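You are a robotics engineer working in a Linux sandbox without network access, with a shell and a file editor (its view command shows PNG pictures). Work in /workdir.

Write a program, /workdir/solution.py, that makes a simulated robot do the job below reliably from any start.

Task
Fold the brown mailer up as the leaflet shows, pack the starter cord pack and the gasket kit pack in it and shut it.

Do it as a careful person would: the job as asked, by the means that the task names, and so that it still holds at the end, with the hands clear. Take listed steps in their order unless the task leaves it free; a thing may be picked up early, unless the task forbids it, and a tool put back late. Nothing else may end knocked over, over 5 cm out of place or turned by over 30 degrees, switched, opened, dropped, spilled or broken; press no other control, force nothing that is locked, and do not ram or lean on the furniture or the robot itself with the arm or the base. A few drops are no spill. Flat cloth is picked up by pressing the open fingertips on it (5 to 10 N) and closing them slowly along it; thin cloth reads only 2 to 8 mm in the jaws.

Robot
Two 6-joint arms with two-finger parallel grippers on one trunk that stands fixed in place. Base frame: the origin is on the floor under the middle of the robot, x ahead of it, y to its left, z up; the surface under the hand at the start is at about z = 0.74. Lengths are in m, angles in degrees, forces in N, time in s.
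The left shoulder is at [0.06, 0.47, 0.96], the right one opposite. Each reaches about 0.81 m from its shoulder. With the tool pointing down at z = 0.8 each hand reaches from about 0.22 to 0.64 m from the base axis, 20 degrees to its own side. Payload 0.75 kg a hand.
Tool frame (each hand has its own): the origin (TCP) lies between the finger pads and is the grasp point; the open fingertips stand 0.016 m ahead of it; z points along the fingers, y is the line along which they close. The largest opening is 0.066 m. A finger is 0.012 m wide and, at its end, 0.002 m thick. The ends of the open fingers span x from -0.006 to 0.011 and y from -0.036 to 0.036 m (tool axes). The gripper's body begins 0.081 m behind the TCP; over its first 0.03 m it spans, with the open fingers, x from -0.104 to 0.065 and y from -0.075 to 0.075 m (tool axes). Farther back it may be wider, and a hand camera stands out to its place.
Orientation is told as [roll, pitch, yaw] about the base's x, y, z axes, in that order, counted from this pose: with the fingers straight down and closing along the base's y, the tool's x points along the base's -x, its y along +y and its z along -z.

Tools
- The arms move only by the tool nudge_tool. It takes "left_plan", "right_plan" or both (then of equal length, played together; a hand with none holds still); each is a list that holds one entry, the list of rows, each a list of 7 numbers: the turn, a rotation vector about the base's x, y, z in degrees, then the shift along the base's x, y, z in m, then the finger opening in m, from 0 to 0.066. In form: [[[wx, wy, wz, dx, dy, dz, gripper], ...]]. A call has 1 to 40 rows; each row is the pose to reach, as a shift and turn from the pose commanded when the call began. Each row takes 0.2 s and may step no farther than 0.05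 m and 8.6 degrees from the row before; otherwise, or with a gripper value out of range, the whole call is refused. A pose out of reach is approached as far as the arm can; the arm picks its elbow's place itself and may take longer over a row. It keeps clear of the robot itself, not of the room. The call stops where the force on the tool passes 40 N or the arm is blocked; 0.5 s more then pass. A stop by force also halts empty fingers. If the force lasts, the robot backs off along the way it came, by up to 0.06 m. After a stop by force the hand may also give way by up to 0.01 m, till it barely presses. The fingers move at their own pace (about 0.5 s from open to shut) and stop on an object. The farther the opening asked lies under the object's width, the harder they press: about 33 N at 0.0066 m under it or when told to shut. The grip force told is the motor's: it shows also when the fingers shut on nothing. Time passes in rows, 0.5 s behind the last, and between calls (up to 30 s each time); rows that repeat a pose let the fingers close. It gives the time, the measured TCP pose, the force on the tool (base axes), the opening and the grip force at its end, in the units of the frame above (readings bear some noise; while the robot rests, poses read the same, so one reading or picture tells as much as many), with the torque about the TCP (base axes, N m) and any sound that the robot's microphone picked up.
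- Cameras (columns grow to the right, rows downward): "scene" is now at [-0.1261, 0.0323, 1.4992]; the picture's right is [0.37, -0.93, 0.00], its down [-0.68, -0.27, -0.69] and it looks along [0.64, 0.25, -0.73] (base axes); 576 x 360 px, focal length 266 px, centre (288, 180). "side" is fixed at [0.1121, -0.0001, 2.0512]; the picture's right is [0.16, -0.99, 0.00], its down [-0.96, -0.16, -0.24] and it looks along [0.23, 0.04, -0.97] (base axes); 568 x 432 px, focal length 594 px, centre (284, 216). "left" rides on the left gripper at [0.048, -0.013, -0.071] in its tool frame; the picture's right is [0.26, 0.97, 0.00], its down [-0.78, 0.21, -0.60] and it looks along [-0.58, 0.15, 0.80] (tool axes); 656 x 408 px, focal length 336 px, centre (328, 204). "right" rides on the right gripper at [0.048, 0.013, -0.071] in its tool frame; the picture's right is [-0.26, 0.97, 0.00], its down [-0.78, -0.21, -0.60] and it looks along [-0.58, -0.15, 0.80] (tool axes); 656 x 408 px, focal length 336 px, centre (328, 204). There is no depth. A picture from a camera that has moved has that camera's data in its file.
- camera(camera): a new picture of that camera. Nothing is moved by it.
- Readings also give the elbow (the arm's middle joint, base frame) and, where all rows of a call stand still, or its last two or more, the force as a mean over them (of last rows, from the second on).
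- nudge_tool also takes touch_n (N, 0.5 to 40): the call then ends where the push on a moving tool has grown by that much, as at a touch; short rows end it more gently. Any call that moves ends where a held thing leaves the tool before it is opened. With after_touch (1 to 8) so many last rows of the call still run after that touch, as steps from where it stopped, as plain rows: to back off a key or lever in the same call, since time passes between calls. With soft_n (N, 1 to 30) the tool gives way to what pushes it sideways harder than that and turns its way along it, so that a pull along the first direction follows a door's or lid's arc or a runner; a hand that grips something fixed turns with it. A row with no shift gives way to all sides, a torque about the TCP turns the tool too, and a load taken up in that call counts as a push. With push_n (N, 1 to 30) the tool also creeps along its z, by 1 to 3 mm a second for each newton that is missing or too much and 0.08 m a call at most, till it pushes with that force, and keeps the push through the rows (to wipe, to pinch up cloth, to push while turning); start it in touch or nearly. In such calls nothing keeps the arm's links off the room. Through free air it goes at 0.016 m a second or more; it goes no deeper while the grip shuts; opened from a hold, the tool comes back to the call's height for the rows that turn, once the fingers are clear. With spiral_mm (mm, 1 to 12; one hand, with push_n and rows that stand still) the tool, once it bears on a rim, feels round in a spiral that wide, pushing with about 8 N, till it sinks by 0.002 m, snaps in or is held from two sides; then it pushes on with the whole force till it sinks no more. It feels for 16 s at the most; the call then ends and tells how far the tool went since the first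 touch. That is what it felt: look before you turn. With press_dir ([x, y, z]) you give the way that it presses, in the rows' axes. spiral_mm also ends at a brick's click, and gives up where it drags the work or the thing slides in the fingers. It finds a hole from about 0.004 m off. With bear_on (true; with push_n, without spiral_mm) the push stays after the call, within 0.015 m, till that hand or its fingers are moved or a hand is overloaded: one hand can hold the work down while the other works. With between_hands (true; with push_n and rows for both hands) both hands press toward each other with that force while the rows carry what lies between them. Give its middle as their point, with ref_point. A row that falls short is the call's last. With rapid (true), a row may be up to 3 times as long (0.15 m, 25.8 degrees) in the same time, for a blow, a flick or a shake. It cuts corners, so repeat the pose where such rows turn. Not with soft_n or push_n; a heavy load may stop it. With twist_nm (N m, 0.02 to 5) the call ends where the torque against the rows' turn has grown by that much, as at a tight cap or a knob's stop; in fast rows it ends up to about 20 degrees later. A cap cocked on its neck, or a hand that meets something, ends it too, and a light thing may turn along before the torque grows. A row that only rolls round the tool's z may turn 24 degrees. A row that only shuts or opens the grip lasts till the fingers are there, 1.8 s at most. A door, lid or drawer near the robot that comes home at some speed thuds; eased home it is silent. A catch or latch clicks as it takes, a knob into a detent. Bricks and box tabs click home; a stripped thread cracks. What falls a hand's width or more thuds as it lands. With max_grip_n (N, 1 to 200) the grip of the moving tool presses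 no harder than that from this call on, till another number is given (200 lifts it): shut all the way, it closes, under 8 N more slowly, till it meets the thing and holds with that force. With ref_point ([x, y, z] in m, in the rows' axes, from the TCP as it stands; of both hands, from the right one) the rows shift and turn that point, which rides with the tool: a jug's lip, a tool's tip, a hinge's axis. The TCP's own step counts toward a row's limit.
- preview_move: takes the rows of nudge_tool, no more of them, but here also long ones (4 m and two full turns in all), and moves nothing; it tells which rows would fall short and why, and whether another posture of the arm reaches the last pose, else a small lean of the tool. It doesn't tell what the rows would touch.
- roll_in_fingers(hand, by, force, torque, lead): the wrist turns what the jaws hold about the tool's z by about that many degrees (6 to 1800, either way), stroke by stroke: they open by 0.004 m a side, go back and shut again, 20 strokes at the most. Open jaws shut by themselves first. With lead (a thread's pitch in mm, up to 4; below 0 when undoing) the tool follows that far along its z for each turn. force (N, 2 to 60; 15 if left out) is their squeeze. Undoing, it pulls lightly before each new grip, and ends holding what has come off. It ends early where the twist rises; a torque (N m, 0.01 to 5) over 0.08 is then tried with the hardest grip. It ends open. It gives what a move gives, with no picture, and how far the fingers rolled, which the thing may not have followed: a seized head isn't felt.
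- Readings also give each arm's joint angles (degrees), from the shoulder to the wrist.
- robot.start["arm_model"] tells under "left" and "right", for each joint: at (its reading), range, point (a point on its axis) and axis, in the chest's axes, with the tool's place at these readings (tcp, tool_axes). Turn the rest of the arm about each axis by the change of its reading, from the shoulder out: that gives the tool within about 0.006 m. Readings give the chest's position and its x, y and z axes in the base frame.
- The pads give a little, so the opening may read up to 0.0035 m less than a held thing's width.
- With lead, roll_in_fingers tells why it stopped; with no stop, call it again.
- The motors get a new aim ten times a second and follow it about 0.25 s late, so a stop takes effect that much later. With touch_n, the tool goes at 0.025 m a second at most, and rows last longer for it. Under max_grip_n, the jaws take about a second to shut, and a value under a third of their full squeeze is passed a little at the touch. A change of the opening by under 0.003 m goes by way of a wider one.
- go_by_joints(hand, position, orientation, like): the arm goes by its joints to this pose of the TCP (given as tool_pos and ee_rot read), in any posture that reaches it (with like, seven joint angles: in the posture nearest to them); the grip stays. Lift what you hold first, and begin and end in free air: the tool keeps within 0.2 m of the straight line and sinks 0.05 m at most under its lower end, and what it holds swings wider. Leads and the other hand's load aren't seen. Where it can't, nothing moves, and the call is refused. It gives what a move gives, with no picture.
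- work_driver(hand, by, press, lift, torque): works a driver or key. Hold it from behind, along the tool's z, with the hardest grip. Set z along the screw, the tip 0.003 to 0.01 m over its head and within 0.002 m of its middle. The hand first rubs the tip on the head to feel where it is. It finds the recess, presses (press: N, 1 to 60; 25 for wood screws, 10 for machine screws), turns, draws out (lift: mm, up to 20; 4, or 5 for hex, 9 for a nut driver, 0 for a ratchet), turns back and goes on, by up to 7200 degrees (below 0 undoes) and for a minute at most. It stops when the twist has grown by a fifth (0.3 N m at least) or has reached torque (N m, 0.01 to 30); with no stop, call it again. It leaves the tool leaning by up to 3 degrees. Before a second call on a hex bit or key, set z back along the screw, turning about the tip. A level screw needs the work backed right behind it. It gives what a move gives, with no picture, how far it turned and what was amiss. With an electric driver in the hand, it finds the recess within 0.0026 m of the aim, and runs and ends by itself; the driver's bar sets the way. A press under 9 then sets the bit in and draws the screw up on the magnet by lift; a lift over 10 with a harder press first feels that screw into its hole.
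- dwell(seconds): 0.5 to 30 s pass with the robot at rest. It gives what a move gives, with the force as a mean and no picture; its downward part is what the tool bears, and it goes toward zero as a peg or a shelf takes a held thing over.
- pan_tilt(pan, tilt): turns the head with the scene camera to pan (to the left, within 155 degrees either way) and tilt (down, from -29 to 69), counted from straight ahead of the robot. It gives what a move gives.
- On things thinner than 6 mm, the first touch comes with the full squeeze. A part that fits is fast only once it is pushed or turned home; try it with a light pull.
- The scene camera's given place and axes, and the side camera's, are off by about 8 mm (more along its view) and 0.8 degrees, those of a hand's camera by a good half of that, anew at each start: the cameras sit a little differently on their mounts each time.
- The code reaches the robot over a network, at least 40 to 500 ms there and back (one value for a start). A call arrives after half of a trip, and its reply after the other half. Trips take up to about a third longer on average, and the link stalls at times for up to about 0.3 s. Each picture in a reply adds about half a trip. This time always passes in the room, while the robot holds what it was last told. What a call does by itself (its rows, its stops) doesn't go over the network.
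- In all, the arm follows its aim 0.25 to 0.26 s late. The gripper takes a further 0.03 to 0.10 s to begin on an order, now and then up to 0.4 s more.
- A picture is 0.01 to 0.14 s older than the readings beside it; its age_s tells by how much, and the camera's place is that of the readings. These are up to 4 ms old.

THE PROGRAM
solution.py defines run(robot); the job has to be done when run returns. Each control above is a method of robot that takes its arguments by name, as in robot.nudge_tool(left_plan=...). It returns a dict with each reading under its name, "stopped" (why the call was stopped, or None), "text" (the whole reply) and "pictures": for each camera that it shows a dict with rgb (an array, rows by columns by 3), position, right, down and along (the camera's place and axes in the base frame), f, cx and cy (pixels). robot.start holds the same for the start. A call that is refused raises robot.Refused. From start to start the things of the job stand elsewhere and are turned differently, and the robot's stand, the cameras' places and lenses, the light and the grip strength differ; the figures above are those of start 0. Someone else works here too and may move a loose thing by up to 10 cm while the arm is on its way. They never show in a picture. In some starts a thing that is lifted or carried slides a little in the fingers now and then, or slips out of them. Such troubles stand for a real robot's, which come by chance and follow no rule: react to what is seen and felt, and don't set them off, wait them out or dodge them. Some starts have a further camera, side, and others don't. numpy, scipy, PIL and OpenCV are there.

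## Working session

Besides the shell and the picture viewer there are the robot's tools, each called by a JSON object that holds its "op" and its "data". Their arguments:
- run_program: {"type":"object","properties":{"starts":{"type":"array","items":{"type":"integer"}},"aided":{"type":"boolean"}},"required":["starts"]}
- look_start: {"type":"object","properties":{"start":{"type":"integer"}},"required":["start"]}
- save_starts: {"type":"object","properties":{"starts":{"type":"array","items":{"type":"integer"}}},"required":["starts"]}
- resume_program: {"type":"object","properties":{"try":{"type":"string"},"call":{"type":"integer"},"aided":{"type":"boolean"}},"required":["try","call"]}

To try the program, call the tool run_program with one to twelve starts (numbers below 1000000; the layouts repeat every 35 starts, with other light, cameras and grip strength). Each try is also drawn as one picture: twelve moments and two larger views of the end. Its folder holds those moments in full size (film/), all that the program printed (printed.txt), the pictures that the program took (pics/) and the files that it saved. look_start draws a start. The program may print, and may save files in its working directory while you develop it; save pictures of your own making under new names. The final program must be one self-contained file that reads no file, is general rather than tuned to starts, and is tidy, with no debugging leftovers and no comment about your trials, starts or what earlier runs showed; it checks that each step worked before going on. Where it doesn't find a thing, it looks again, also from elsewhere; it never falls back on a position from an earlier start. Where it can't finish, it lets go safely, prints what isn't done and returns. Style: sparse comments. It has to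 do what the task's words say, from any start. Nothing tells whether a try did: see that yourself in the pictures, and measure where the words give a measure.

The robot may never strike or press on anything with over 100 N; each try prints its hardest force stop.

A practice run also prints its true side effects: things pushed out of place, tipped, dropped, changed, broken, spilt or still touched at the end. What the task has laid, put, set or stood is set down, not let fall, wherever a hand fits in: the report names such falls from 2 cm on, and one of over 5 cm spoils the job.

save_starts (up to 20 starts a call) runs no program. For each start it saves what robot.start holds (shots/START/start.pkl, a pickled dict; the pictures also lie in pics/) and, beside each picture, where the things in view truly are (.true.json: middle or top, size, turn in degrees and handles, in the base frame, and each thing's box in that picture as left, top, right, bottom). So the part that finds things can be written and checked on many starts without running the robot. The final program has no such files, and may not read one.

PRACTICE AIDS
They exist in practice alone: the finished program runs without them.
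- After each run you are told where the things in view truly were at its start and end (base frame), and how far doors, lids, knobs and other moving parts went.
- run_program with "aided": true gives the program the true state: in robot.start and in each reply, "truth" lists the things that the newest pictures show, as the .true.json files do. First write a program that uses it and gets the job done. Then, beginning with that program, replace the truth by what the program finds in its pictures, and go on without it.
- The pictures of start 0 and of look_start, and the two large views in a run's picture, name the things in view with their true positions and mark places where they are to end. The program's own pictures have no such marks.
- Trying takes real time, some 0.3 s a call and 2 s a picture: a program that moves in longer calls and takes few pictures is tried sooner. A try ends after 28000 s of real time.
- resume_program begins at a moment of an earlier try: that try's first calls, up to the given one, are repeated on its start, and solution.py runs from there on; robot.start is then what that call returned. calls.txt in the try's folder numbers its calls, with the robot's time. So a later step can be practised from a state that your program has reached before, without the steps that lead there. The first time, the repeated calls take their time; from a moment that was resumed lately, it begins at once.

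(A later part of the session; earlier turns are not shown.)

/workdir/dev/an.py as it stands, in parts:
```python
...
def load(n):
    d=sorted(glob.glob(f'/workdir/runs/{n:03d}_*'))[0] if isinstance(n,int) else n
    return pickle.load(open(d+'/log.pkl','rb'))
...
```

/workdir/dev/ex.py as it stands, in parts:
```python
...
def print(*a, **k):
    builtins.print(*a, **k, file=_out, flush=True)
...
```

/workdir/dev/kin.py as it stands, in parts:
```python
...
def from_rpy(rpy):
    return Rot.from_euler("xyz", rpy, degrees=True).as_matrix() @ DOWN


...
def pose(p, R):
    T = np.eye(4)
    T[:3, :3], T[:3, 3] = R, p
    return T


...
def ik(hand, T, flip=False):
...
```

```bash
cd /workdir/dev; cat arm.py ex.py
```

```text
import pickle
HANDS = ("left", "right")
OPEN = 0.066
STICK = np.array([0.15, 1.02, 0.48, 0.17, 0.24, 0.21])
SPRING = np.array([130, 265, 227, 35, 37, 10.4])
LIMITS = np.array([(-170, 170), (-100, 68), (20, 175), (-170, 170), (8, 122), (-172, 172)])


class Failed(Exception):
    pass


def between(A, B, t):
    turn = Rot.from_matrix(B[:3, :3] @ A[:3, :3].T).as_rotvec()
    return pose(A[:3, 3] + t * (B[:3, 3] - A[:3, 3]), Rot.from_rotvec(t * turn).as_matrix() @ A[:3, :3])


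def apart(A, B):
    return np.linalg.norm(B[:3, 3] - A[:3, 3]), np.degrees(Rot.from_matrix(B[:3, :3] @ A[:3, :3].T).magnitude())


def shift(T, d):
    return pose(T[:3, 3] + d, T[:3, :3])


def tool(z, y):
    z = unit(z)
    y = unit(np.asarray(y, float) - np.dot(y, z) * z)
    return np.column_stack([np.cross(y, z), y, z])


def sag(q):
    """Degrees by which gravity bends the shoulder and the elbow beyond their command."""
    up, fore = np.sin(np.radians([q[1] + KINK, q[1] + q[2]]))
    return np.array([0, 0.38 + 0.95 * up + 0.35 * fore, 0.33 * fore, -0.15, 0, 0])


class Arm:
    """One arm: its calibration, and the command that the robot holds for it."""

    def __init__(self, name):
        self.name, self.sign = name, SIGN[name]
        self.errors = np.zeros(12)
        self.mount = MOUNT[name]
        self.stick, self.bias = STICK.copy(), np.zeros(6)
        self.grip = OPEN
        self.cmd = self.aim = self.q = None

    def stand(self, errors=None):
        e, c = self.errors if errors is None else errors, shoulder(self.name)
        R = Rot.from_rotvec(e[6:9]).as_matrix()
        return pose(c - R @ c + e[9:12], R)

    def true(self, q, errors=None):
        e = self.errors if errors is None else errors
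        return self.stand(e) @ fk(self.name, q + e[:6])[0]

    def joints_for(self, T):
        q = ik(self.name, inv(self.stand()) @ T)
        return None if q is None else q - self.errors[:6]

    def reaches(self, T):
        q = self.joints_for(T)
        return q is not None and bool(np.all((q > LIMITS[:, 0]) & (q < LIMITS[:, 1])))

    def pressing(self, T, force):
        """The aim with which the tool, held up at T, pushes with this force."""
        q = self.joints_for(T)
        return self.true(q + np.degrees(jacobian(self.name, q)[:3].T @ force / SPRING))

    @property
    def at(self):
        return self.true(self.q)


class Rig:
    def __init__(self, robot):
        self.robot = robot
        self.arms = {h: Arm(h) for h in HANDS}
        self.mem = {}
        self.log = []
        self.note(robot.start)
        for h, a in self.arms.items():
            a.cmd, a.aim = self.told(h), a.at
        self.log = []
        if self.r["time"] > 0:
            import glob
            n, k = map(int, open("/workdir/dev/resume.txt").read().split()[:2])
            L = [pickle.load(open(f, "rb"))[:k] for f in glob.glob(f"/workdir/runs/{n:03d}_*/lite.pkl")]
            self.log = L[0]
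            arms, self.mem = pickle.loads(self.log[-1]["state"])
            for h in HANDS:
                self.arms[h].__dict__.update(arms[h], q=self.arms[h].q)
            print("resumed", n, k, self.r["time"], self.log[-1]["time"])

    def snap(self):
        if self.log:
            self.log[-1]["state"] = pickle.dumps(({h: a.__dict__ for h, a in self.arms.items()}, self.mem))

    def save(self):
        self.snap()
        pickle.dump(self.log, open("log.pkl", "wb"))
        pickle.dump([{k: v for k, v in e.items() if k not in ("pictures", "cam")} for e in self.log], open("lite.pkl", "wb"))

    def told(self, h):
        return pose(self.r[h + "_tool_pos"], from_rpy(self.r[h + "_ee_rot"]))

    def note(self, reply):
        self.r = reply
        self.log.append(dict(reply))
        for h, a in self.arms.items():
            read, q = np.delete(reply[h + "_joint angles"], 2), ik(h, self.told(h))
            a.q = q if q is not None and np.abs(q - read).max() < 0.7 else read
        return reply

    def gap(self, h):
        return self.r[h + "_finger_gap"]

    def look(self, camera, tag=""):
        self.snap()
        r = self.robot.camera(camera=camera)
        self.log.append(dict(self.r, **{k: v for k, v in r.items() if k in ("pictures", "truth")}, tag=tag, cam=camera, time=self.r["time"] + 1e-3))
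        self.r = dict(self.r, truth=r.get("truth"))
        view = View(r["pictures"][camera])
        if camera in HANDS:
            hide_fingers(view, self.arms[camera].mount, self.gap(camera))
        return view

    def head(self, pan, tilt):
        self.snap()
        self.note(self.robot.pan_tilt(pan=float(pan), tilt=float(tilt)))

    def jump(self, h, T):
        self.snap()
        a = self.arms[h]
        q = a.joints_for(T)
        C = fk(h, q)[0]
        self.note(self.robot.go_by_joints(hand=h, position=C[:3, 3].tolist(), orientation=to_rpy(C[:3, :3]).tolist(), like=np.insert(q, 2, 0.0).tolist()))
        a.cmd, a.aim = C, T

    def commands(self, h, poses):
        """The poses to command so that the true tool follows the given ones in spite of friction and sag."""
        a, out = self.arms[h], []
        last, way = a.q, np.zeros(6)
        for T in poses:
            q = a.joints_for(T)
            if q is None:
                raise Failed(f"the {h} hand can't reach {np.round(T[:3, 3], 3)}")
            way = np.clip(way + (q - last) / 0.06, -1, 1)
            last = q
            out.append(fk(h, q + way * a.stick - sag(q) - a.bias)[0])
        return out

    def move(self, step=0.03, turn=7.0, hold=0, grip=None, by_joints=False, **options):
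        """Takes the true tools through the poses given as left= and right=, with one opening for each or for all."""
        ways = {h: options.pop(h) for h in HANDS if h in options}
        ways = {h: [w] if isinstance(w, np.ndarray) else list(w) for h, w in ways.items()}
        count = len(next(iter(ways.values())))
        poses, gaps = {h: [self.arms[h].aim] for h in ways}, {h: [self.arms[h].grip] for h in ways}
        for k in range(count):
            ends = {h: (poses[h][-1], w[k]) for h, w in ways.items()}
            n = max(1, int(np.ceil(max(max(d / step, t / turn) for d, t in (apart(*e) for e in ends.values())) - 1e-6)))
            for h, (A, B) in ends.items():
                a, parts = self.arms[h], (np.arange(n) + 1) / n
                if by_joints:
                    qa, qb = a.joints_for(A), a.joints_for(B)
                    poses[h] += [a.true(qa + (qb - qa) * t) for t in parts]
                else:
                    poses[h] += [between(A, B, t) for t in parts]
                g = (grip or {}).get(h, a.grip)
                gaps[h] += [g] * n if np.isscalar(g) else list(gaps[h][-1] + (g[k] - gaps[h][-1]) * parts)
        for g in gaps.values():
            for i in range(1, len(g) - 1):
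                if min(abs(g[i] - g[i - 1]), abs(g[-1] - g[i]) or 1) < 0.0033:
                    g[i] = g[i - 1]
        poses, gaps = ({h: p[1:] + p[-1:] * hold for h, p in d.items()} for d in (poses, gaps))
        wanted = {h: [self.arms[h].cmd] + self.commands(h, p) for h, p in poses.items()}
        rows = []
        for i in range(len(next(iter(poses.values())))):
            n = int(max(max(d / 0.049, t / 8.4) for d, t in (apart(c[i], c[i + 1]) for c in wanted.values()))) + 1
            rows += [{h: (between(c[i], c[i + 1], (k + 1) / n), poses[h][i], gaps[h][i]) for h, c in wanted.items()} for k in range(n)]
        for i in range(0, len(rows), 40):
            if self.send(rows[i:i + 40], options):
                return self.r["stopped"]

    def send(self, rows, options):
        self.snap()
        plans = {}
        for h in rows[0]:
            C = self.arms[h].cmd
            plans[h + "_plan"] = [[[*np.degrees(Rot.from_matrix(T[:3, :3] @ C[:3, :3].T).as_rotvec()).tolist(),
                                    *(T[:3, 3] - C[:3, 3]).tolist(), float(np.clip(g, 0, OPEN))] for T, _, g in (r[h] for r in rows)]]
        stopped = self.note(self.robot.nudge_tool(**plans, **options))["stopped"]
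        if stopped:
            print("STOP", stopped)
        for h in rows[0]:
            a = self.arms[h]
            a.cmd, a.aim, a.grip = (self.told(h), a.at, a.grip) if stopped else rows[-1][h]
        return stopped


def calibrate(arms, sights, blank):
    """Fits each arm's joint offsets and stand, and the blank's place, to sights of (hand, joints, M, information)."""
    spread = np.r_[3, 2, 3, 8, 3, 5, [0.006] * 3, [0.005] * 3]
    slack = np.diag([0.0012] * 3 + [0.0004] * 3) ** 2
    roots = [np.linalg.cholesky(np.linalg.inv(np.linalg.inv(info + 1e-3 * np.eye(6)) + slack)).T for _, _, _, info in sights]

    def misses(x):
        B = flat(*x[24:])
        return [L @ untwist(M @ inv(B) @ arms[h].true(q, x[12 * HANDS.index(h):][:12]) @ arms[h].mount) for (h, q, M, _), L in zip(sights, roots)]

    def cost(x):
        return np.concatenate([m / (1 + m @ m / 40) ** 0.25 for m in misses(x)] + [x[:24] / np.tile(spread, 2), (x[24:] - blank) / [0.05, 0.05, 10]])

    x = least_squares(cost, np.r_[arms["left"].errors, arms["right"].errors, blank], x_scale=np.r_[spread, spread, 0.01, 0.01, 2]).x
    for i, h in enumerate(HANDS):
        arms[h].errors = x[12 * i:12 * i + 12]
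    return x[24:], np.array([np.linalg.norm(m) for m in misses(x)])

import builtins
_out = open('out.txt', 'w')
def print(*a, **k):
    builtins.print(*a, **k, file=_out, flush=True)
SHORT = {'front wall':'front','back wall':'back','lid':'lid','tuck flap':'tuck'}
for _s,_S in (('left','L'),('right','R')):
    SHORT.update({_s+' front ear':'fear'+_S,_s+' back ear':'bear'+_S,_s+' outer wall':'outer'+_S,_s+' wall top':'top'+_S,_s+' inner wall':'inner'+_S,_s+' lid wing':'wing'+_S})
def angs(r):
    return {SHORT.get(t['name'][13:],t['name']):t['now'] for t in r.get('truth') or [] if 'now' in t}
def tbox(r):
    t=[t for t in r.get('truth') or [] if t['name']=='brown mailer']
    return t[0] if t else None
def boxT(r):
    t=tbox(r); return pose([*t['centre'][:2],0.7415],rot('z',t['yaw']+90))
def st(b,h,tag='',keys=None,finger=0):
    r=b.r; t=tbox(r); A=angs(r); a=b.arms[h]
    d=(a.at[:3,3]-a.aim[:3,3])*1000
    B=b.mem.get('B',np.eye(4)); tip=apply(inv(B)@a.at,[0.003,finger*(b.gap(h)/2+0.001),0.0156])*1000+[0,0,1.5]
    print(f'#{len(b.log)}',tag,h[0],'tip',tip.round(1),'err',d.round(0),'F',np.round(r[h+'_ft_force']),'g%.0f'%(b.gap(h)*1000),'box',t and ([round(v*1000) for v in t['centre']],round(t['yaw']+90),t['tilt'] or ''),' '.join(f'{k}={v:.0f}' for k,v in sorted(A.items()) if abs(v)>0.7 and (keys is None or k in keys)), r.get('sound') or '')
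def at_tip(p,R,gap=0.0,finger=0):
    return pose(np.asarray(p)-R@[0.0033,finger*(gap/2+0.001),0.0156],R)
def lean(direction,tilt,spin=0):
    d=unit([direction[0],direction[1],0]); t=np.radians(tilt)
    z=d*np.sin(t)+np.array([0,0,-np.cos(t)])
    return tool(z,-d*np.cos(t)-np.array([0,0,np.sin(t)]))@rot('z',spin)
def mm(*v): return np.array(v,float)/1000
def loadcal(b,n):
    c,blank,b0=pickle.load(open(f'/workdir/dev/cal_{n}.pkl','rb'))
    for h in HANDS:
        a=b.arms[h]; a.errors,a.mount=c[h]; a.aim=a.at
    b.mem['B']=flat(*blank)
np.set_printoptions(suppress=True,linewidth=200)
def run(robot):
    b = Rig(robot)
    try: go(b,robot)
    finally: b.save()
def truthB(b):
    return b.mem['C']@boxT(b.r)
def loadcal(b,n):
    c,blank,b0=pickle.load(open(f'/workdir/dev/cal_{n}.pkl','rb'))
    for h in HANDS:
        a=b.arms[h]; a.errors,a.mount=c[h]; a.aim=a.at
    b.mem['B']=flat(*blank); b.mem['C']=flat(*blank)@inv(flat(*b0))
def xyyaw(B): return np.r_[B[:2,3],np.degrees(np.arctan2(B[1,0],B[0,0]))]
cs=lambda a:np.cos(np.radians(a)); sn=lambda a:np.sin(np.radians(a))
def park(h): return pose([0.30,0.30*SIGN[h],0.93],DOWN)
```

```bash
cd /workdir/dev; cat job.py aid.py e14.py; cat build.sh; cat lib.py
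```

```text
UP = np.array([0, 0, 1.0])
NAME = {1: "left", -1: "right"}
SIDE = {1: "L", -1: "R"}


def cos(a):
    return np.cos(np.radians(a))


def sin(a):
    return np.sin(np.radians(a))


def leaning(way, tilt, camera):
    """Fingers tilted along this way and closing in that plane, with the hand's camera to the given side."""
    d = unit([way[0], way[1], 0])
    R = tool(d * sin(tilt) - UP * cos(tilt), -d * cos(tilt) - UP * sin(tilt))
    return R if R[:, 0] @ camera > 0 else R @ rot("z", 180)


def tip_at(p, R, gap=0.0, finger=0):
    return pose(np.asarray(p) - R @ [0.0033, finger * (gap / 2 + 0.001), 0.0156], R)


def back_off(T, d):
    return shift(T, -d * T[:3, 2])


class Job:
    def __init__(self, rig):
        self.rig, self.arms = rig, rig.arms
        self.B, self.angles, self.holding = None, {}, {}

    def point(self, x, y, z):
        return apply(self.B, np.array([x, y, z - 1.5]) / 1000)

    def way(self, x, y):
        return self.B[:3, :3] @ unit([x, y, 0])

    def on(self, panel, x, y, z=0, B=None, **angles):
        return apply((self.B if B is None else B) @ fold({**self.angles, **angles})[panel], np.array([x, y, z]) / 1000)

    def go(self, s, poses, grip=None, **options):
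        h = NAME[s]
        if self.rig.move(**{h: poses}, grip=None if grip is None else {h: grip}, **options):
            raise Failed(f"the {h} hand was stopped")

    def fly(self, s, T, grip=None):
        self.go(s, T, grip, by_joints=True, step=0.045, turn=8)

    def tip(self, s, finger=0):
        return apply(self.arms[NAME[s]].at, [0.0033, finger * (self.rig.gap(NAME[s]) / 2 + 0.001), 0.0156])

    def rest(self, s):
        return pose([0.33, 0.29 * s, 0.93], leaning([0, -s], 20, [1, 0, 0]))

    def hold(self, s, p, R, force=13):
        T = tip_at(p, R)
        self.fly(s, back_off(T, 0.06), 0)
        self.go(s, shift(T, 0.01 * UP))
        self.go(s, [T, self.arms[NAME[s]].pressing(T, -force * UP)], step=0.005)
        self.holding[s] = T

    def let_go(self, s):
        T = self.holding.pop(s)
        self.go(s, [shift(T, 0.006 * UP), back_off(T, 0.08)], step=0.02)

    def lift(self, s, edge, d, length, camera, to=55):
        """Raises a flat flap: a fingertip pushes on its edge and carries it up by friction."""
        arm, R = self.arms[NAME[s]], leaning(d, 8, camera)
        f = -np.sign(R[:, 1] @ d)
        T = lambda p, push=0, down=0: arm.pressing(tip_at(p, R, OPEN, f), push * d - down * UP)
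        edge = np.r_[edge[:2], TABLE + 0.0003]
        out = edge - 0.008 * d
        self.fly(s, T(out + 0.05 * UP), OPEN)
        self.go(s, T(out + 0.008 * UP), step=0.015)
        self.go(s, [T(out), T(out, 0, 3), T(edge, 3, 3.5), T(edge, 6, 5)], step=0.004)
        p = self.tip(s, f)
        self.go(s, [T(p + length * ((1 - cos(t)) * d + sin(t) * UP), 5 * cos(t), 5 * sin(t) - 0.5) for t in np.arange(3, to + 1, 4)], step=0.003)
        self.st(s, "lifted", f)
        p = self.tip(s, f)
        self.go(s, [T(p + 0.02 * UP - 0.015 * d), T(p + 0.03 * UP - 0.04 * d)], step=0.015)

    def drag(self, goal):
        start = place(self.B)

        def T(s, f, z, force=0):
            R = rot("z", f[2] - (start[2] + goal[2]) / 2) @ leaning([0.5, -s], 18, [-1, 0, 0])
            return self.arms[NAME[s]].pressing(tip_at(apply(flat(*f), np.array([10, 85 * s, z - 1.5]) / 1000), R), -force * UP)

        both = lambda steps: {NAME[s]: [T(s, *x) for x in steps] for s in NAME}
        self.rig.move(**both([(start, 60)]), by_joints=True, step=0.045, grip={h: 0 for h in HANDS})
        self.rig.move(**both([(start, 15)]))
        self.rig.move(**both([(start, 3), (start, 3, 5)]), step=0.005)
        end = goal + [0, 0, 5 * np.sign(goal[2] - start[2])]
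        self.rig.move(**both([(start + (end - start) * t, 3, 5) for t in np.linspace(0, 1, 7)[1:]]), step=0.01, turn=5)
        self.rig.move(**both([(end, 3), (end, 60)]))

    def front_wall(self, s):
        self.hold(s, self.point(42, 25 * s, 3), leaning(self.way(-0.6, -s), 32, self.way(-1, 0)))
        self.observe()
        d, camera = self.way(1, 0), self.way(0, -s)
        self.lift(-s, self.point(-119.5, -58 * s, 0), d, 0.063, camera)
        self.observe()
        R = leaning(d, 22, camera)
        f = -np.sign(R[:, 1] @ d)

        def T(t):
            edge, lean = self.on("front", -119.5, -58 * s, -2.5, front=t), max(t, 68)
            return tip_at(edge + 0.011 * (cos(lean) * d - sin(lean) * UP), R, OPEN, f)

        t0 = self.angles["front"]
        self.go(-s, [shift(T(t0), -0.015 * d + 0.03 * UP), shift(T(t0), -0.015 * d)], step=0.015)
        for a, b in ((t0, 60), (60, 100), (100, 135), (135, 150), (150, 160)):
            self.go(-s, [T(t) for t in np.linspace(a, b, 6)], step=0.008)
            self.st(-s, f"front{b}", f)
        self.go(-s, [T(t) for t in np.linspace(160, 75, 9)] + [shift(T(75), 0.05 * UP - 0.01 * d)], step=0.012)
        self.st(-s, "off", f)
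        self.let_go(s)

    def back_wall(self, s, goal):
        ear = "bear" + SIDE[s]

        def handle(B, wall, angle):
            R = tool([-sin(38), -s * cos(38), 0], [0, 0, s])
            return B @ fold({"back": wall, ear: angle})[ear] @ pose(np.array([96, 129 * s, 0]) / 1000, R)

        self.hold(-s, self.point(40, -35 * s, 3), leaning(self.way(0.3, s), 25, self.way(-1, 0)))
        self.observe()
        self.lift(s, self.point(82, 141.5 * s, 0), self.way(0, -s), 0.0515, self.way(-1, 0))
        self.observe()
        H = handle(self.B, 0, 50)
        under = lambda y, z: tip_at(self.point(88, y * s, z), H[:3, :3], OPEN, -s)
        self.fly(s, under(170, 50))
        self.go(s, [under(155, 7), under(132, 6), shift(H, s * H[:3, 1] * 0.031)], step=0.01)
        self.go(s, [H], [0], step=0.006, hold=3)
        self.st(s, "gripped")
        if self.rig.gap(NAME[s]) < 0.001:
            raise Failed("no ear")
        self.let_go(-s)
        self.fly(-s, self.rest(-s))
        start = place(self.B)
        at = lambda t: flat(*(start + (goal - start) * np.clip((t - 20) / 120, 0, 1)))
        bend = lambda t: np.interp(t, [0, 30, 60, 90, 120, 150], [50, 38, 22, 0, -18, -27])
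        for a, b in ((0, 90), (90, 135), (135, 152)):
            self.go(s, [handle(at(t), t, bend(t)) for t in np.linspace(a, b, 10)[1:]], step=0.01, turn=6)
            self.st(s, f"back{b}")
        self.go(s, [handle(at(180), t, bend(t)) for t in np.linspace(152, 100, 8)[1:]], step=0.01, turn=6)
        self.st(s, "return")
        H = handle(at(180), 100, bend(100))
        self.go(s, H, 0.04, hold=2)
        self.go(s, back_off(H, 0.06))
        self.st(s, "off")
        self.fly(s, self.rest(s))

    def hold_flap(self, s):
        self.hold(s, self.point(0, 118 * s, 3), leaning(self.way(0, -s), 35, self.way(1, 0)))

    def ear(self, s, e):
        name = ("bear" if e > 0 else "fear") + SIDE[s]
        heading = [-16, -5, 8, 18, 25, 28] if e > 0 else [3, 3, 3, 0, -5, -10]

        def T(t):
            a = np.interp(t, [-10, 30, 60, 90, 120, 145], heading)
            return tip_at(self.on(name, 70 * e, 134 * s, -5, **{name: t}), leaning(self.way(sin(a), -s * cos(a)), 45, self.way(1, 0)))

        t0 = self.angles[name] - 22
        self.fly(s, shift(T(t0), 0.05 * self.way(0, s) + 0.05 * UP), 0)
        self.go(s, [shift(T(t0), 0.025 * self.way(0, s)), T(t0)], step=0.015)
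        for a, b in ((t0, 90), (90, 148)):
            self.go(s, [T(t) for t in np.linspace(a, b, 10)[1:]], step=0.008)
            self.st(s, f"{name}{b}")
        self.go(s, [T(t) for t in np.linspace(148, 55, 8)[1:]], step=0.012)
        self.go(s, shift(T(55), 0.05 * self.way(0, s) + 0.04 * UP))
        self.st(s, "off")

    def side(self, s):
        S, d, camera = SIDE[s], self.way(0, -s), self.way(1, 0)
        self.lift(s, self.point(0, 223.4 * s, 0), d, 0.064, camera)
        self.observe()

        def T(outer, roll, tilt, gap=None):
            R = leaning(d, tilt, camera)
            edge = self.on("inner" + S, -12, 223.4 * s, -3.5, **{"outer" + S: outer, "top" + S: roll / 2, "inner" + S: roll / 2})
            lean = max(outer + roll, 78)
            p = edge + 0.012 * (cos(lean) * d - sin(lean) * UP)
            if gap is None:
                gap = min(OPEN, ((p - self.point(0, 94.7 * s, 0)) @ d - 0.001) / cos(tilt))
            return tip_at(p, R, gap, np.sign(R[:, 1] @ d)), gap

        r0 = self.angles["top" + S] + self.angles["inner" + S] + self.angles["outer" + S]
        first = T(0, r0, 35, 0)[0]
        self.go(s, [shift(first, -0.02 * d + 0.03 * UP), shift(first, -0.02 * d)], 0, step=0.015)
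        for steps in ([(0, r0, 35, 0), (8, 25, 35, 0), (16, 27, 35, 0), (30, 30, 35, 0.03), (45, 34, 35, OPEN), (60, 38, 35, OPEN)],
                      [(75, 40, 35, OPEN), (90, 45, 35, OPEN)], [(90, 62, 33, OPEN), (90, 80, 30), (90, 100, 22)], [(90, 115, 17), (90, 130, 12)], [(90, 143, 8), (90, 155, 5)], [(90, 168, 2), (90, 176, 0)]):
            poses, gaps = zip(*[T(*x) for x in steps])
            self.go(s, poses, gaps, step=0.007)
            self.st(s, f"side{steps[-1][:2]}", -s)
        self.go(s, poses[-1], 0, hold=4)
        self.st(s, "pinched", -s)
        self.rig.look(NAME[s])
        self.go(s, poses[-1], 0.03, hold=2)
        self.go(s, shift(poses[-1], 0.09 * UP))
        self.st(s, "off", -s)


def place(B):
    return np.r_[B[:2, 3], np.degrees(np.arctan2(B[1, 0], B[0, 0]))]

def _observe(j):
    b=j.rig
    j.B=b.mem['B']=truthB(b); j.angles.update(b.mem.setdefault('A',{})); j.angles.update(angs(b.r)); b.mem['A']=dict(j.angles)
Job.observe=_observe
def _st(j,s,tag='',f=0):
    j.rig.mem['A']={**j.rig.mem.get('A',{}),**angs(j.rig.r)}
    st(j.rig,NAME[s],tag,finger=f)
Job.st=_st
def mk(b):
    j=Job(b); j.holding=b.mem.setdefault('holding',{}); j.angles={k:0. for k in PANELS if k!='base'}; return j
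def go(b,robot):
    loadcal(b,4); j=mk(b)
    b.head(0,55); b.look('side'); j.observe()
    for s in NAME: b.jump(NAME[s],park(NAME[s]))
    j.drag(np.array([0.33,0.02,35])); j.observe(); j.st(1,'dragged')
    j.front_wall(1); j.observe()
    j.back_wall(1,np.array([0.38,0,0.])); b.look('side'); j.observe()
    j.hold_flap(-1); j.observe()
    j.ear(1,1); j.observe(); j.ear(1,-1); j.observe()
    j.side(1)
#!/bin/bash
cd /workdir/dev; cat "$@" > ../solution.py; python3 -m py_compile ../solution.py
import sys,os
os.chdir('/workdir/dev')
for _f in ('kin.py','model.py','see.py','arm.py','geo.py'): exec(open(_f).read())
exec(open('ex.py').read().replace("open('out.txt', 'w')","sys.stdout"))
```

```bash
cd /workdir/runs/029_start4; ls . film pics | head -60; cat out.txt; cat calls.txt | cut -c1-260 | head -50
```

```text
.:
calls.txt
film
film.png
lite.pkl
log.pkl
out.txt
pics
printed.txt
solution.py

film:
00_0s.png
01_6s.png
02_18s.png
03_26s.png
04_36s.png
05_43s.png
06_55s.png
07_61s.png
08_67s.png
09_76s.png
10_89s.png
11_89s.png

pics:
000_left.json
000_left.png
000_right.json
000_right.png
000_scene.json
000_scene.png
000_side.json
000_side.png
002_side.json
002_side.png
#9 dragged l tip [ 1.6 87.7 58. ] err [ 1. -0. -2.] F [-1.  2. -7.] g0 box ([328, 19, 741], 33, '')  
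#16 lifted r tip [-90.  -61.   48.3] err [-1. -1. -1.] F [ -8. -11.   0.] g65 box ([329, 20, 741], 34, '')  
#19 front60 r tip [-92.2 -59.4  67.9] err [-4. -5. 23.] F [ -6. -11.   0.] g65 box ([329, 20, 741], 34, '')  
#20 front100 r tip [-56.9 -60.8  77.8] err [-4. -6. 24.] F [ -7. -11.   0.] g65 box ([329, 20, 741], 34, '')  
#21 front135 r tip [-29.1 -59.9  65.7] err [-5. -6. 25.] F [ -8. -12.   1.] g65 box ([329, 21, 741], 34, '')  
#22 front150 r tip [-19.  -59.9  56.3] err [-4. -5. 26.] F [ -7. -12.   2.] g65 box ([329, 21, 741], 34, '')  
#23 front160 r tip [-13.8 -59.6  47.5] err [-3. -4. 25.] F [ -8. -11.   2.] g65 box ([329, 21, 741], 34, '')  
#24 off r tip [-88.5 -60.7 127. ] err [-3. -6. 25.] F [ 1.  2. -5.] g65 box ([329, 21, 741], 34, '')  
#32 lifted l tip [ 80.3 112.8  41. ] err [-2.  1.  0.] F [-8.  9.  2.] g66 box ([334, 10, 741], 34, '')  
#36 gripped l tip [ 89.5 107.   19.6] err [ 0.  1. -1.] F [ 3. -2.  3.] g0 box ([334, 9, 741], 34, '')  
1 1.3 s pan_tilt
2 1.6 s camera
3 3.6 s go_by_joints
4 5.7 s go_by_joints
5 7.9 s nudge_tool
6 9.1 s nudge_tool
7 10.9 s nudge_tool
8 14.2 s nudge_tool
9 15.7 s nudge_tool
10 17.9 s nudge_tool
11 19.1 s nudge_tool
12 21.3 s nudge_tool
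13 25.5 s nudge_tool
14 26.9 s nudge_tool
15 29.7 s nudge_tool
16 36.3 s nudge_tool
17 38.0 s nudge_tool
18 39.8 s nudge_tool
19 43.0 s nudge_tool
20 45.2 s nudge_tool
21 47.2 s nudge_tool
22 49.2 s nudge_tool
23 51.2 s nudge_tool
24 54.9 s nudge_tool
25 56.9 s nudge_tool
26 60.9 s nudge_tool
27 62.2 s nudge_tool
28 64.6 s nudge_tool
29 67.1 s nudge_tool
30 68.5 s nudge_tool
31 71.1 s nudge_tool
32 76.3 s nudge_tool
33 77.9 s nudge_tool
34 83.3 s nudge_tool
35 86.3 s nudge_tool
36 88.9 s nudge_tool
```

```bash
cd /workdir/dev; cat geo.py sheet.py an.py; cat ../start0/pics/000_scene.json; ls ../start0/pics ../shots/4/pics; cat ../shots/4/pics/*side.true.json | head -c 3000
```

```text
# dev only: clearance of gripper against the box
from scipy.spatial import ConvexHull
def surf(V,d=0.003):
    V=np.array(V,float); out=[]
    for t in ConvexHull(V).simplices:
        a,b,c=V[t]; n=int(max(np.linalg.norm(b-a),np.linalg.norm(c-a),np.linalg.norm(c-b))/d)+1
        i,j=np.meshgrid(np.arange(n+1),np.arange(n+1)); k=i+j<=n
        out.append(a+np.outer(i[k]/n,b-a)+np.outer(j[k]/n,c-a))
    P=np.vstack(out); _,u=np.unique(np.round(P/d*1.2),axis=0,return_index=True)
    return np.vstack([P[u],V])
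def cub(x,y,z): return [(a/1000,b/1000,c/1000) for a in x for b in y for c in z]
_F=np.array([(8.2,0,15.6),(8.2,2.4,15.6),(-1.5,0,15.6),(-1.5,2.4,15.6),(26,4,-40),(16.5,19.6,-25),(22,24,-40),(-21.5,4,-40),(-12,19.6,-25),(-16,24,-40),(31,6,-62),(31,25,-62),(-26,6,-62),(-26,25,-62)])/1000
FPTS=surf(_F,0.002)
PARTS={'body':surf(cub((-28,28),(-78,78),(-109,-71)),.005),'d405':surf(cub((-106,-56),(-22,22),(-128,-82))+cub((-30,-25),(-22,22),(-135,-105)),.005),
       'cam':surf(cub((28,65),(-25,25),(-100,-65)),.005),'wrist':surf([(0.034*np.cos(a),0.034*np.sin(a),z) for a in np.arange(8)*np.pi/4 for z in (-.109,-.23)],.008)}
def gripper(gap):
    return dict(PARTS,**{'f+':FPTS+[0,gap/2,0],'f-':(FPTS+[0,gap/2,0])*[1,-1,1]})
_H={k:ConvexHull(p[3][:,:2]).equations for k,p in PANELS.items()}
def panel_dist(k,Y):
    s=(Y[:,:2]@_H[k][:,:2].T+_H[k][:,2]).max(1); z=np.abs(Y[:,2])-0.0015
    return np.where((s<0)&(z<0),np.maximum(s,z),np.hypot(np.maximum(s,0),np.maximum(z,0)))
def clear(T,gap,B=None,ang=None,other=None,skip=()):
    out={}; G={k:apply(T,v) for k,v in gripper(gap).items()}
    for g,X in G.items():
        out[g,'table']=X[:,2].min()-TABLE
        out[g,'plate']=np.hypot(np.maximum(X[:,0]-0.17,0),np.maximum(abs(X[:,2]-0.823)-0.012,0)).min()
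        if B is not None:
            for k,F in fold(ang).items():
                if k not in skip: out[g,k]=panel_dist(k,apply(inv(B@F),X)).min()
    if other is not None:
        from scipy.spatial import cKDTree
        O=cKDTree(apply(other[0],np.vstack(list(gripper(other[1]).values()))))
        for g,X in G.items(): out[g,'other']=O.query(X[::3])[0].min()
    return out
def worst(c,lim=0.008,n=6):
    return ' '.join(f'{g}/{k}:{v*1000:.0f}' for (g,k),v in sorted(c.items(),key=lambda e:e[1])[:n] if v<lim)
def qs(h,T):
    q=ik(h,T); return 'UNREACH' if q is None else str(q.round(0).astype(int).tolist())
import sys,glob,cv2,numpy as np,os
def sheet(ims,cols=3,w=600,out='/tmp/m.png',labels=None):
    h=int(w*408/656); T=[]
    for i,im in enumerate(ims):
        s=min(w/im.shape[1],h/im.shape[0]); im=cv2.resize(im,None,fx=s,fy=s,interpolation=cv2.INTER_AREA if s<1 else cv2.INTER_CUBIC)
        t=np.zeros((h,w,3),np.uint8); t[:min(h,im.shape[0]),:min(w,im.shape[1])]=im[:h,:w]
        if labels: cv2.putText(t,labels[i],(4,16),0,0.5,(0,0,0),3); cv2.putText(t,labels[i],(4,16),0,0.5,(0,255,255),1)
        T.append(t)
    while len(T)%cols: T.append(np.zeros((h,w,3),np.uint8))
    cv2.imwrite(out,np.vstack([np.hstack(T[i:i+cols]) for i in range(0,len(T),cols)]))
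if __name__=='__main__':
    fs=sys.argv[3:]
    sheet([cv2.imread(f) for f in fs],int(sys.argv[1]),int(sys.argv[2]),labels=[os.path.basename(f) for f in fs])
import pickle,cv2,sys,glob
from kin import *
np.set_printoptions(precision=4,suppress=True,linewidth=160)
def load(n):
    d=sorted(glob.glob(f'/workdir/runs/{n:03d}_*'))[0] if isinstance(n,int) else n
    return pickle.load(open(d+'/log.pkl','rb'))
def campose(p): return pose(p['position'],np.column_stack([p['right'],p['down'],p['along']]))
def proj(p,C,X):
    Y=(X-C[:3,3])@C[:3,:3]
    return Y[...,:2]/Y[...,2:]*p['f']+[p['cx']-0.5,p['cy']-0.5]
def rectify(p,C,B,s=2.0,z=0.0015,xr=(-140,300),yr=(-240,240)):
    xs=np.arange(xr[1],xr[0],-1/s)/1000; ys=np.arange(yr[1],yr[0],-1/s)/1000
    X,Y=np.meshgrid(xs,ys,indexing='ij')
    P=np.stack([X,Y,0*X+z],-1)@B[:3,:3].T+B[:3,3]
    uv=proj(p,C,P).astype(np.float32)
    return cv2.remap(p['rgb'][:,:,::-1].copy(),uv[...,0],uv[...,1],cv2.INTER_CUBIC)
{"position": [-0.1261, 0.0323, 1.4992], "right": [0.3705, -0.9288, 0.0], "down": [-0.675, -0.2693, -0.6869], "along": [0.638, 0.2545, -0.7267], "f": 265.8, "cx": 288.0, "cy": 180.0, "age_s": 0.052}../shots/4/pics:
000_left.json
000_left.png
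000_left.true.json
000_right.json
000_right.png
000_right.true.json
000_scene.json
000_scene.png
000_scene.true.json
000_side.json
000_side.png
000_side.true.json

../start0/pics:
000_left.json
000_left.png
000_right.json
000_right.png
000_scene.json
000_scene.png
000_side.json
000_side.png
{"time_s": 0.0, "things": [{"name": "brown mailer", "centre": [0.304, -0.021, 0.741], "size": [0.186, 0.113, 0.003], "yaw": -88.0, "tilt": 0, "foot_top_z": [0.74, 0.743], "box": [268, 174, 339, 253]}, {"name": "starter cord pack", "centre": [0.364, 0.355, 0.749], "size": [0.09, 0.052, 0.019], "yaw": -8.0, "tilt": 0, "foot_top_z": [0.74, 0.759], "box": [186, 302, 218, 342]}, {"name": "brown mailer inside", "top": [0.308, -0.021, 0.743], "size": [0.142, 0.086], "yaw": -88.0}, {"name": "gasket kit pack", "centre": [0.498, -0.245, 0.749], "size": [0.076, 0.05, 0.018], "yaw": 27.0, "tilt": 0, "foot_top_z": [0.74, 0.758], "box": [274, 102, 293, 122]}, {"name": "brown mailer left back ear", "centre": [0.386, 0.097, 0.741], "handles": [[0.381, 0.117, 0.741]], "moves": "turns", "axis": [1.0, 0.04, 0.0], "pivot": [0.389, 0.073, 0.741], "now": 0.0, "shut_open": [90.0, 0.0], "box": [245, 221, 268, 246]}, {"name": "brown mailer left inner wall", "centre": [0.296, 0.173, 0.741], "handles": [[0.295, 0.196, 0.741]], "moves": "turns", "axis": [1.0, 0.04, 0.0], "pivot": [0.297, 0.142, 0.741], "now": 0.0, "shut_open": [90.0, 0.0], "box": [254, 256, 291, 295]}, {"name": "brown mailer left wall top", "centre": [0.297, 0.139, 0.741], "moves": "turns", "axis": [1.0, 0.04, 0.0], "pivot": [0.298, 0.135, 0.741], "now": 0.0, "shut_open": [90.0, 0.0], "box": [257, 254, 292, 275]}, {"name": "brown mailer left outer wall", "centre": [0.299, 0.104, 0.741], "moves": "turns", "axis": [1.0, 0.04, 0.0], "pivot": [0.3,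 0.072, 0.741], "now": -0.0, "shut_open": [90.0, 0.0], "box": [258, 232, 305, 274]}, {"name": "brown mailer left lid wing", "centre": [0.474, 0.091, 0.741], "handles": [[0.485, 0.115, 0.741]], "moves": "turns", "axis": [1.0, 0.04, 0.0], "pivot": [0.473, 0.068, 0.741], "now": 0.0, "shut_open": [90.0, 0.0], "box": [215, 199, 243, 215]}, {"name": "brown mailer right outer wall", "centre": [0.309, -0.146, 0.741], "moves": "turns", "axis": [-1.0, -0.04, 0.0], "pivot": [0.308, -0.114, 0.741], "now": -0.0, "shut_open": [90.0, 0.0], "box": [303, 155, 350, 194]}, {"name": "brown mailer right front ear", "centre": [0.222, -0.14, 0.741], "handles": [[0.227, -0.159, 0.741]], "moves": "turns", "axis": [-1.0, -0.04, 0.0], "pivot": [0.219, -0.115, 0.741], "now": -0.0, "shut_open": [90.0, 0.0], "box": [339, 181, 362, 206]}, {"name": "brown mailer left front ear", "centre": [0.213, 0.09, 0.741], "handles": [[0.216, 0.11, 0.741]], "moves": "turns", "axis": [1.0, 0.04, 0.0], "pivot": [0.212, 0.065, 0.741], "now": -0.0, "shut_open": [90.0, 0.0], "box": [298, 253, 326, 278]}, {"name": "brown mailer front wall", "centre": [0.217, -0.025, 0.741], "moves": "turns", "axis": [-0.04, 1.0, 0.0], "pivot": [0.248, -0.023, 0.741], "now": 0.0, "shut_open": [90.0, 0.0], "box": [306, 195, 358, 263]}, {"name": "brown mailer back wall", "centre": [0.392, -0.017, 0.741], "moves": "turns", "axis": [0.04, -1.0, 0.0], "pivot": [0.361, -0.019, 0.741], "now": -0.0, "shut_open": [90.0, 0.0], "box": [251, 165, 
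```

```bash
cd /workdir/dev; cat > t22.py <<'E'
from lib import *
L=pickle.load(open('/workdir/runs/029_start4/lite.pkl','rb'))
for i,e in enumerate(L[8:27],9):
    arms,mem=pickle.loads(e['state'])
    a=arms['right']
    told=pose(e['right_tool_pos'],from_rpy(e['right_ee_rot']))
    qc=ik('right',a['cmd']); q=np.delete(e['right_joint angles'],2)
    print(i,round(e['time'],1),e['stopped'],'q',q,'qc-q',(qc-q).round(1),'F',e['right_ft_force'])
    t=e['text']
    print('    ',[l for l in t.split('\n') if not l.startswith(('left_','right_','time','chest','head'))])
E
python3 t22.py; python3 sheet.py 3 600 ../runs/029_start4/film/0[2-9]*.png ../runs/029_start4/film/10*.png
```

```text
9 15.7 None q [47.1 38.4 81.7 19.2 45.8 46.9] qc-q [-0.  -3.1  0.2 -0.  -0.3 -0.1] F [3.6, 3.8, -5.2]
     ["left joints allow a turn about the tool's z of: [290.0, -50.0]", "right joints allow a turn about the tool's z of: [120.0, -220.0]"]
10 17.9 None q [47.1 38.2 81.7 19.1 45.8 47. ] qc-q [-0.  -2.9  0.2  0.1 -0.3 -0.2] F [4.5, 4.1, -4.0]
     ["left joints allow a turn about the tool's z of: [170.0, -180.0]"]
11 19.1 None q [47.1 38.2 81.7 19.1 45.8 47. ] qc-q [-0.  -2.9  0.2  0.1 -0.3 -0.2] F [4.5, 5.2, -4.5]
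     ["left joints allow a turn about the tool's z of: [170.0, -180.0]"]
12 21.3 None q [47.1 38.1 81.6 19.1 45.8 47. ] qc-q [-0.  -2.8  0.3  0.1 -0.3 -0.2] F [3.5, 4.4, -4.1]
     ["left joints allow a turn about the tool's z of: [160.0, -180.0]"]
13 25.5 None q [ 61.9  26.3 102.9  -1.7  42.6 -52.7] qc-q [ 0.1 -2.4  0.1 -0.1 -0.1 -0.2] F [5.7, 11.4, -3.7]
     ["right joints allow a turn about the tool's z of: [220.0, -120.0]"]
14 26.9 None q [ 62.   31.3 104.2  -2.   36.5 -52.5] qc-q [ 0.1  0.  -0.4 -0.5 -0.1  0.9] F [1.5, 3.5, 3.6]
     ["right joints allow a turn about the tool's z of: [220.0, -120.0]"]
15 29.7 None q [ 61.3  33.7 101.8  -2.5  36.2 -52.5] qc-q [-0.6 -0.2 -1.  -0.5 -1.3 -0.1] F [-13.6, -16.7, 12.6]
     ["right joints allow a turn about the tool's z of: [220.0, -120.0]"]
16 36.3 None q [ 59.3  31.   94.7  -1.6  45.6 -55.4] qc-q [-0.2 -0.4 -0.9  0.5  0.5 -0.5] F [-7.5, -11.0, 0.5]
     ["right joints allow a turn about the tool's z of: [230.0, -120.0]"]
17 38.0 None q [ 61.5  22.8 102.5  -1.4  46.8 -53.4] qc-q [ 0.2 -2.6  0.4 -0.1 -0.4  0.2] F [6.7, 11.5, -2.5]
     ["right joints allow a turn about the tool's z of: [220.0, -120.0]"]
18 39.8 None q [ 65.8  25.4 114.8 -26.7  23.  -25.9] qc-q [ 0.2  4.1 -0.3 -6.7 -4.4  7.1] F [2.2, 3.4, 4.5]
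     ["right hand out of reach, approached as far as the arm can: row 5 (row 5: the arm would meet the robot's body; short by 0.014 m and 0.0 degrees)", "right joints allow a turn about the tool's z of: [0.0, -140.0]"]
19 43.0 None q [ 62.5  23.1 105.2 -15.6  33.4 -41.3] qc-q [-0.3  3.1 -0.6 -2.  -3.9  2.3] F [-5.8, -10.6, 0.1]
     ["right joints allow a turn about the tool's z of: [210.0, -130.0]"]
20 45.2 None q [ 60.1  26.8  96.5 -12.6  38.  -46.8] qc-q [-0.2  2.9 -0.6 -1.1 -4.2  1.5] F [-7.1, -10.7, 0.0]
     ["right joints allow a turn about the tool's z of: [220.0, -120.0]"]
21 47.2 None q [ 58.6  32.   89.9 -11.3  38.9 -49.3] qc-q [-0.2  3.  -1.  -1.  -3.9  1.1] F [-7.5, -12.2, 0.7]
     ["right joints allow a turn about the tool's z of: [220.0, -120.0]"]
22 49.2 None q [ 58.   34.4  87.7 -10.9  38.6 -50.3] qc-q [-0.1  3.  -1.  -1.2 -4.3  1.6] F [-6.7, -11.5, 1.6]
     ["right joints allow a turn about the tool's z of: [220.0, -120.0]"]
23 51.2 None q [ 57.9  36.2  86.3 -11.2  38.1 -50.3] qc-q [-0.2  2.7 -0.7 -1.3 -4.3  1.8] F [-7.7, -11.2, 2.5]
     ["right joints allow a turn about the tool's z of: [220.0, -120.0]"]
24 54.9 None q [ 61.9  17.6 100.7 -11.5  43.5 -46.8] qc-q [ 0.3  0.5  0.7 -1.6 -5.3  2.1] F [1.1, 1.8, -5.4]
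     ["right joints allow a turn about the tool's z of: [220.0, -130.0]"]
25 56.9 None q [ 62.   17.4 100.7 -11.5  43.3 -46.7] qc-q [ 0.2  0.7  0.7 -1.6 -5.1  2. ] F [3.1, 5.5, -3.0]
     ["left joints allow a turn about the tool's z of: [170.0, -170.0]"]
26 60.9 None q [44.6 39.9 75.8 32.1 54.5 16.9] qc-q [ 0.5  2.9 -1.9 -0.1 -2.3  0.5] F [-11.9, -10.7, 0.9]
     ["right joints allow a turn about the tool's z of: [150.0, -190.0]"]
27 62.2 None q [47.1 46.2 72.8 33.2 50.2 17.3] qc-q [ 0.8  3.6 -3.3 -0.4 -1.9  0.8] F [-3.0, -3.6, 3.3]
     ["right joints allow a turn about the tool's z of: [150.0, -190.0]"]
```

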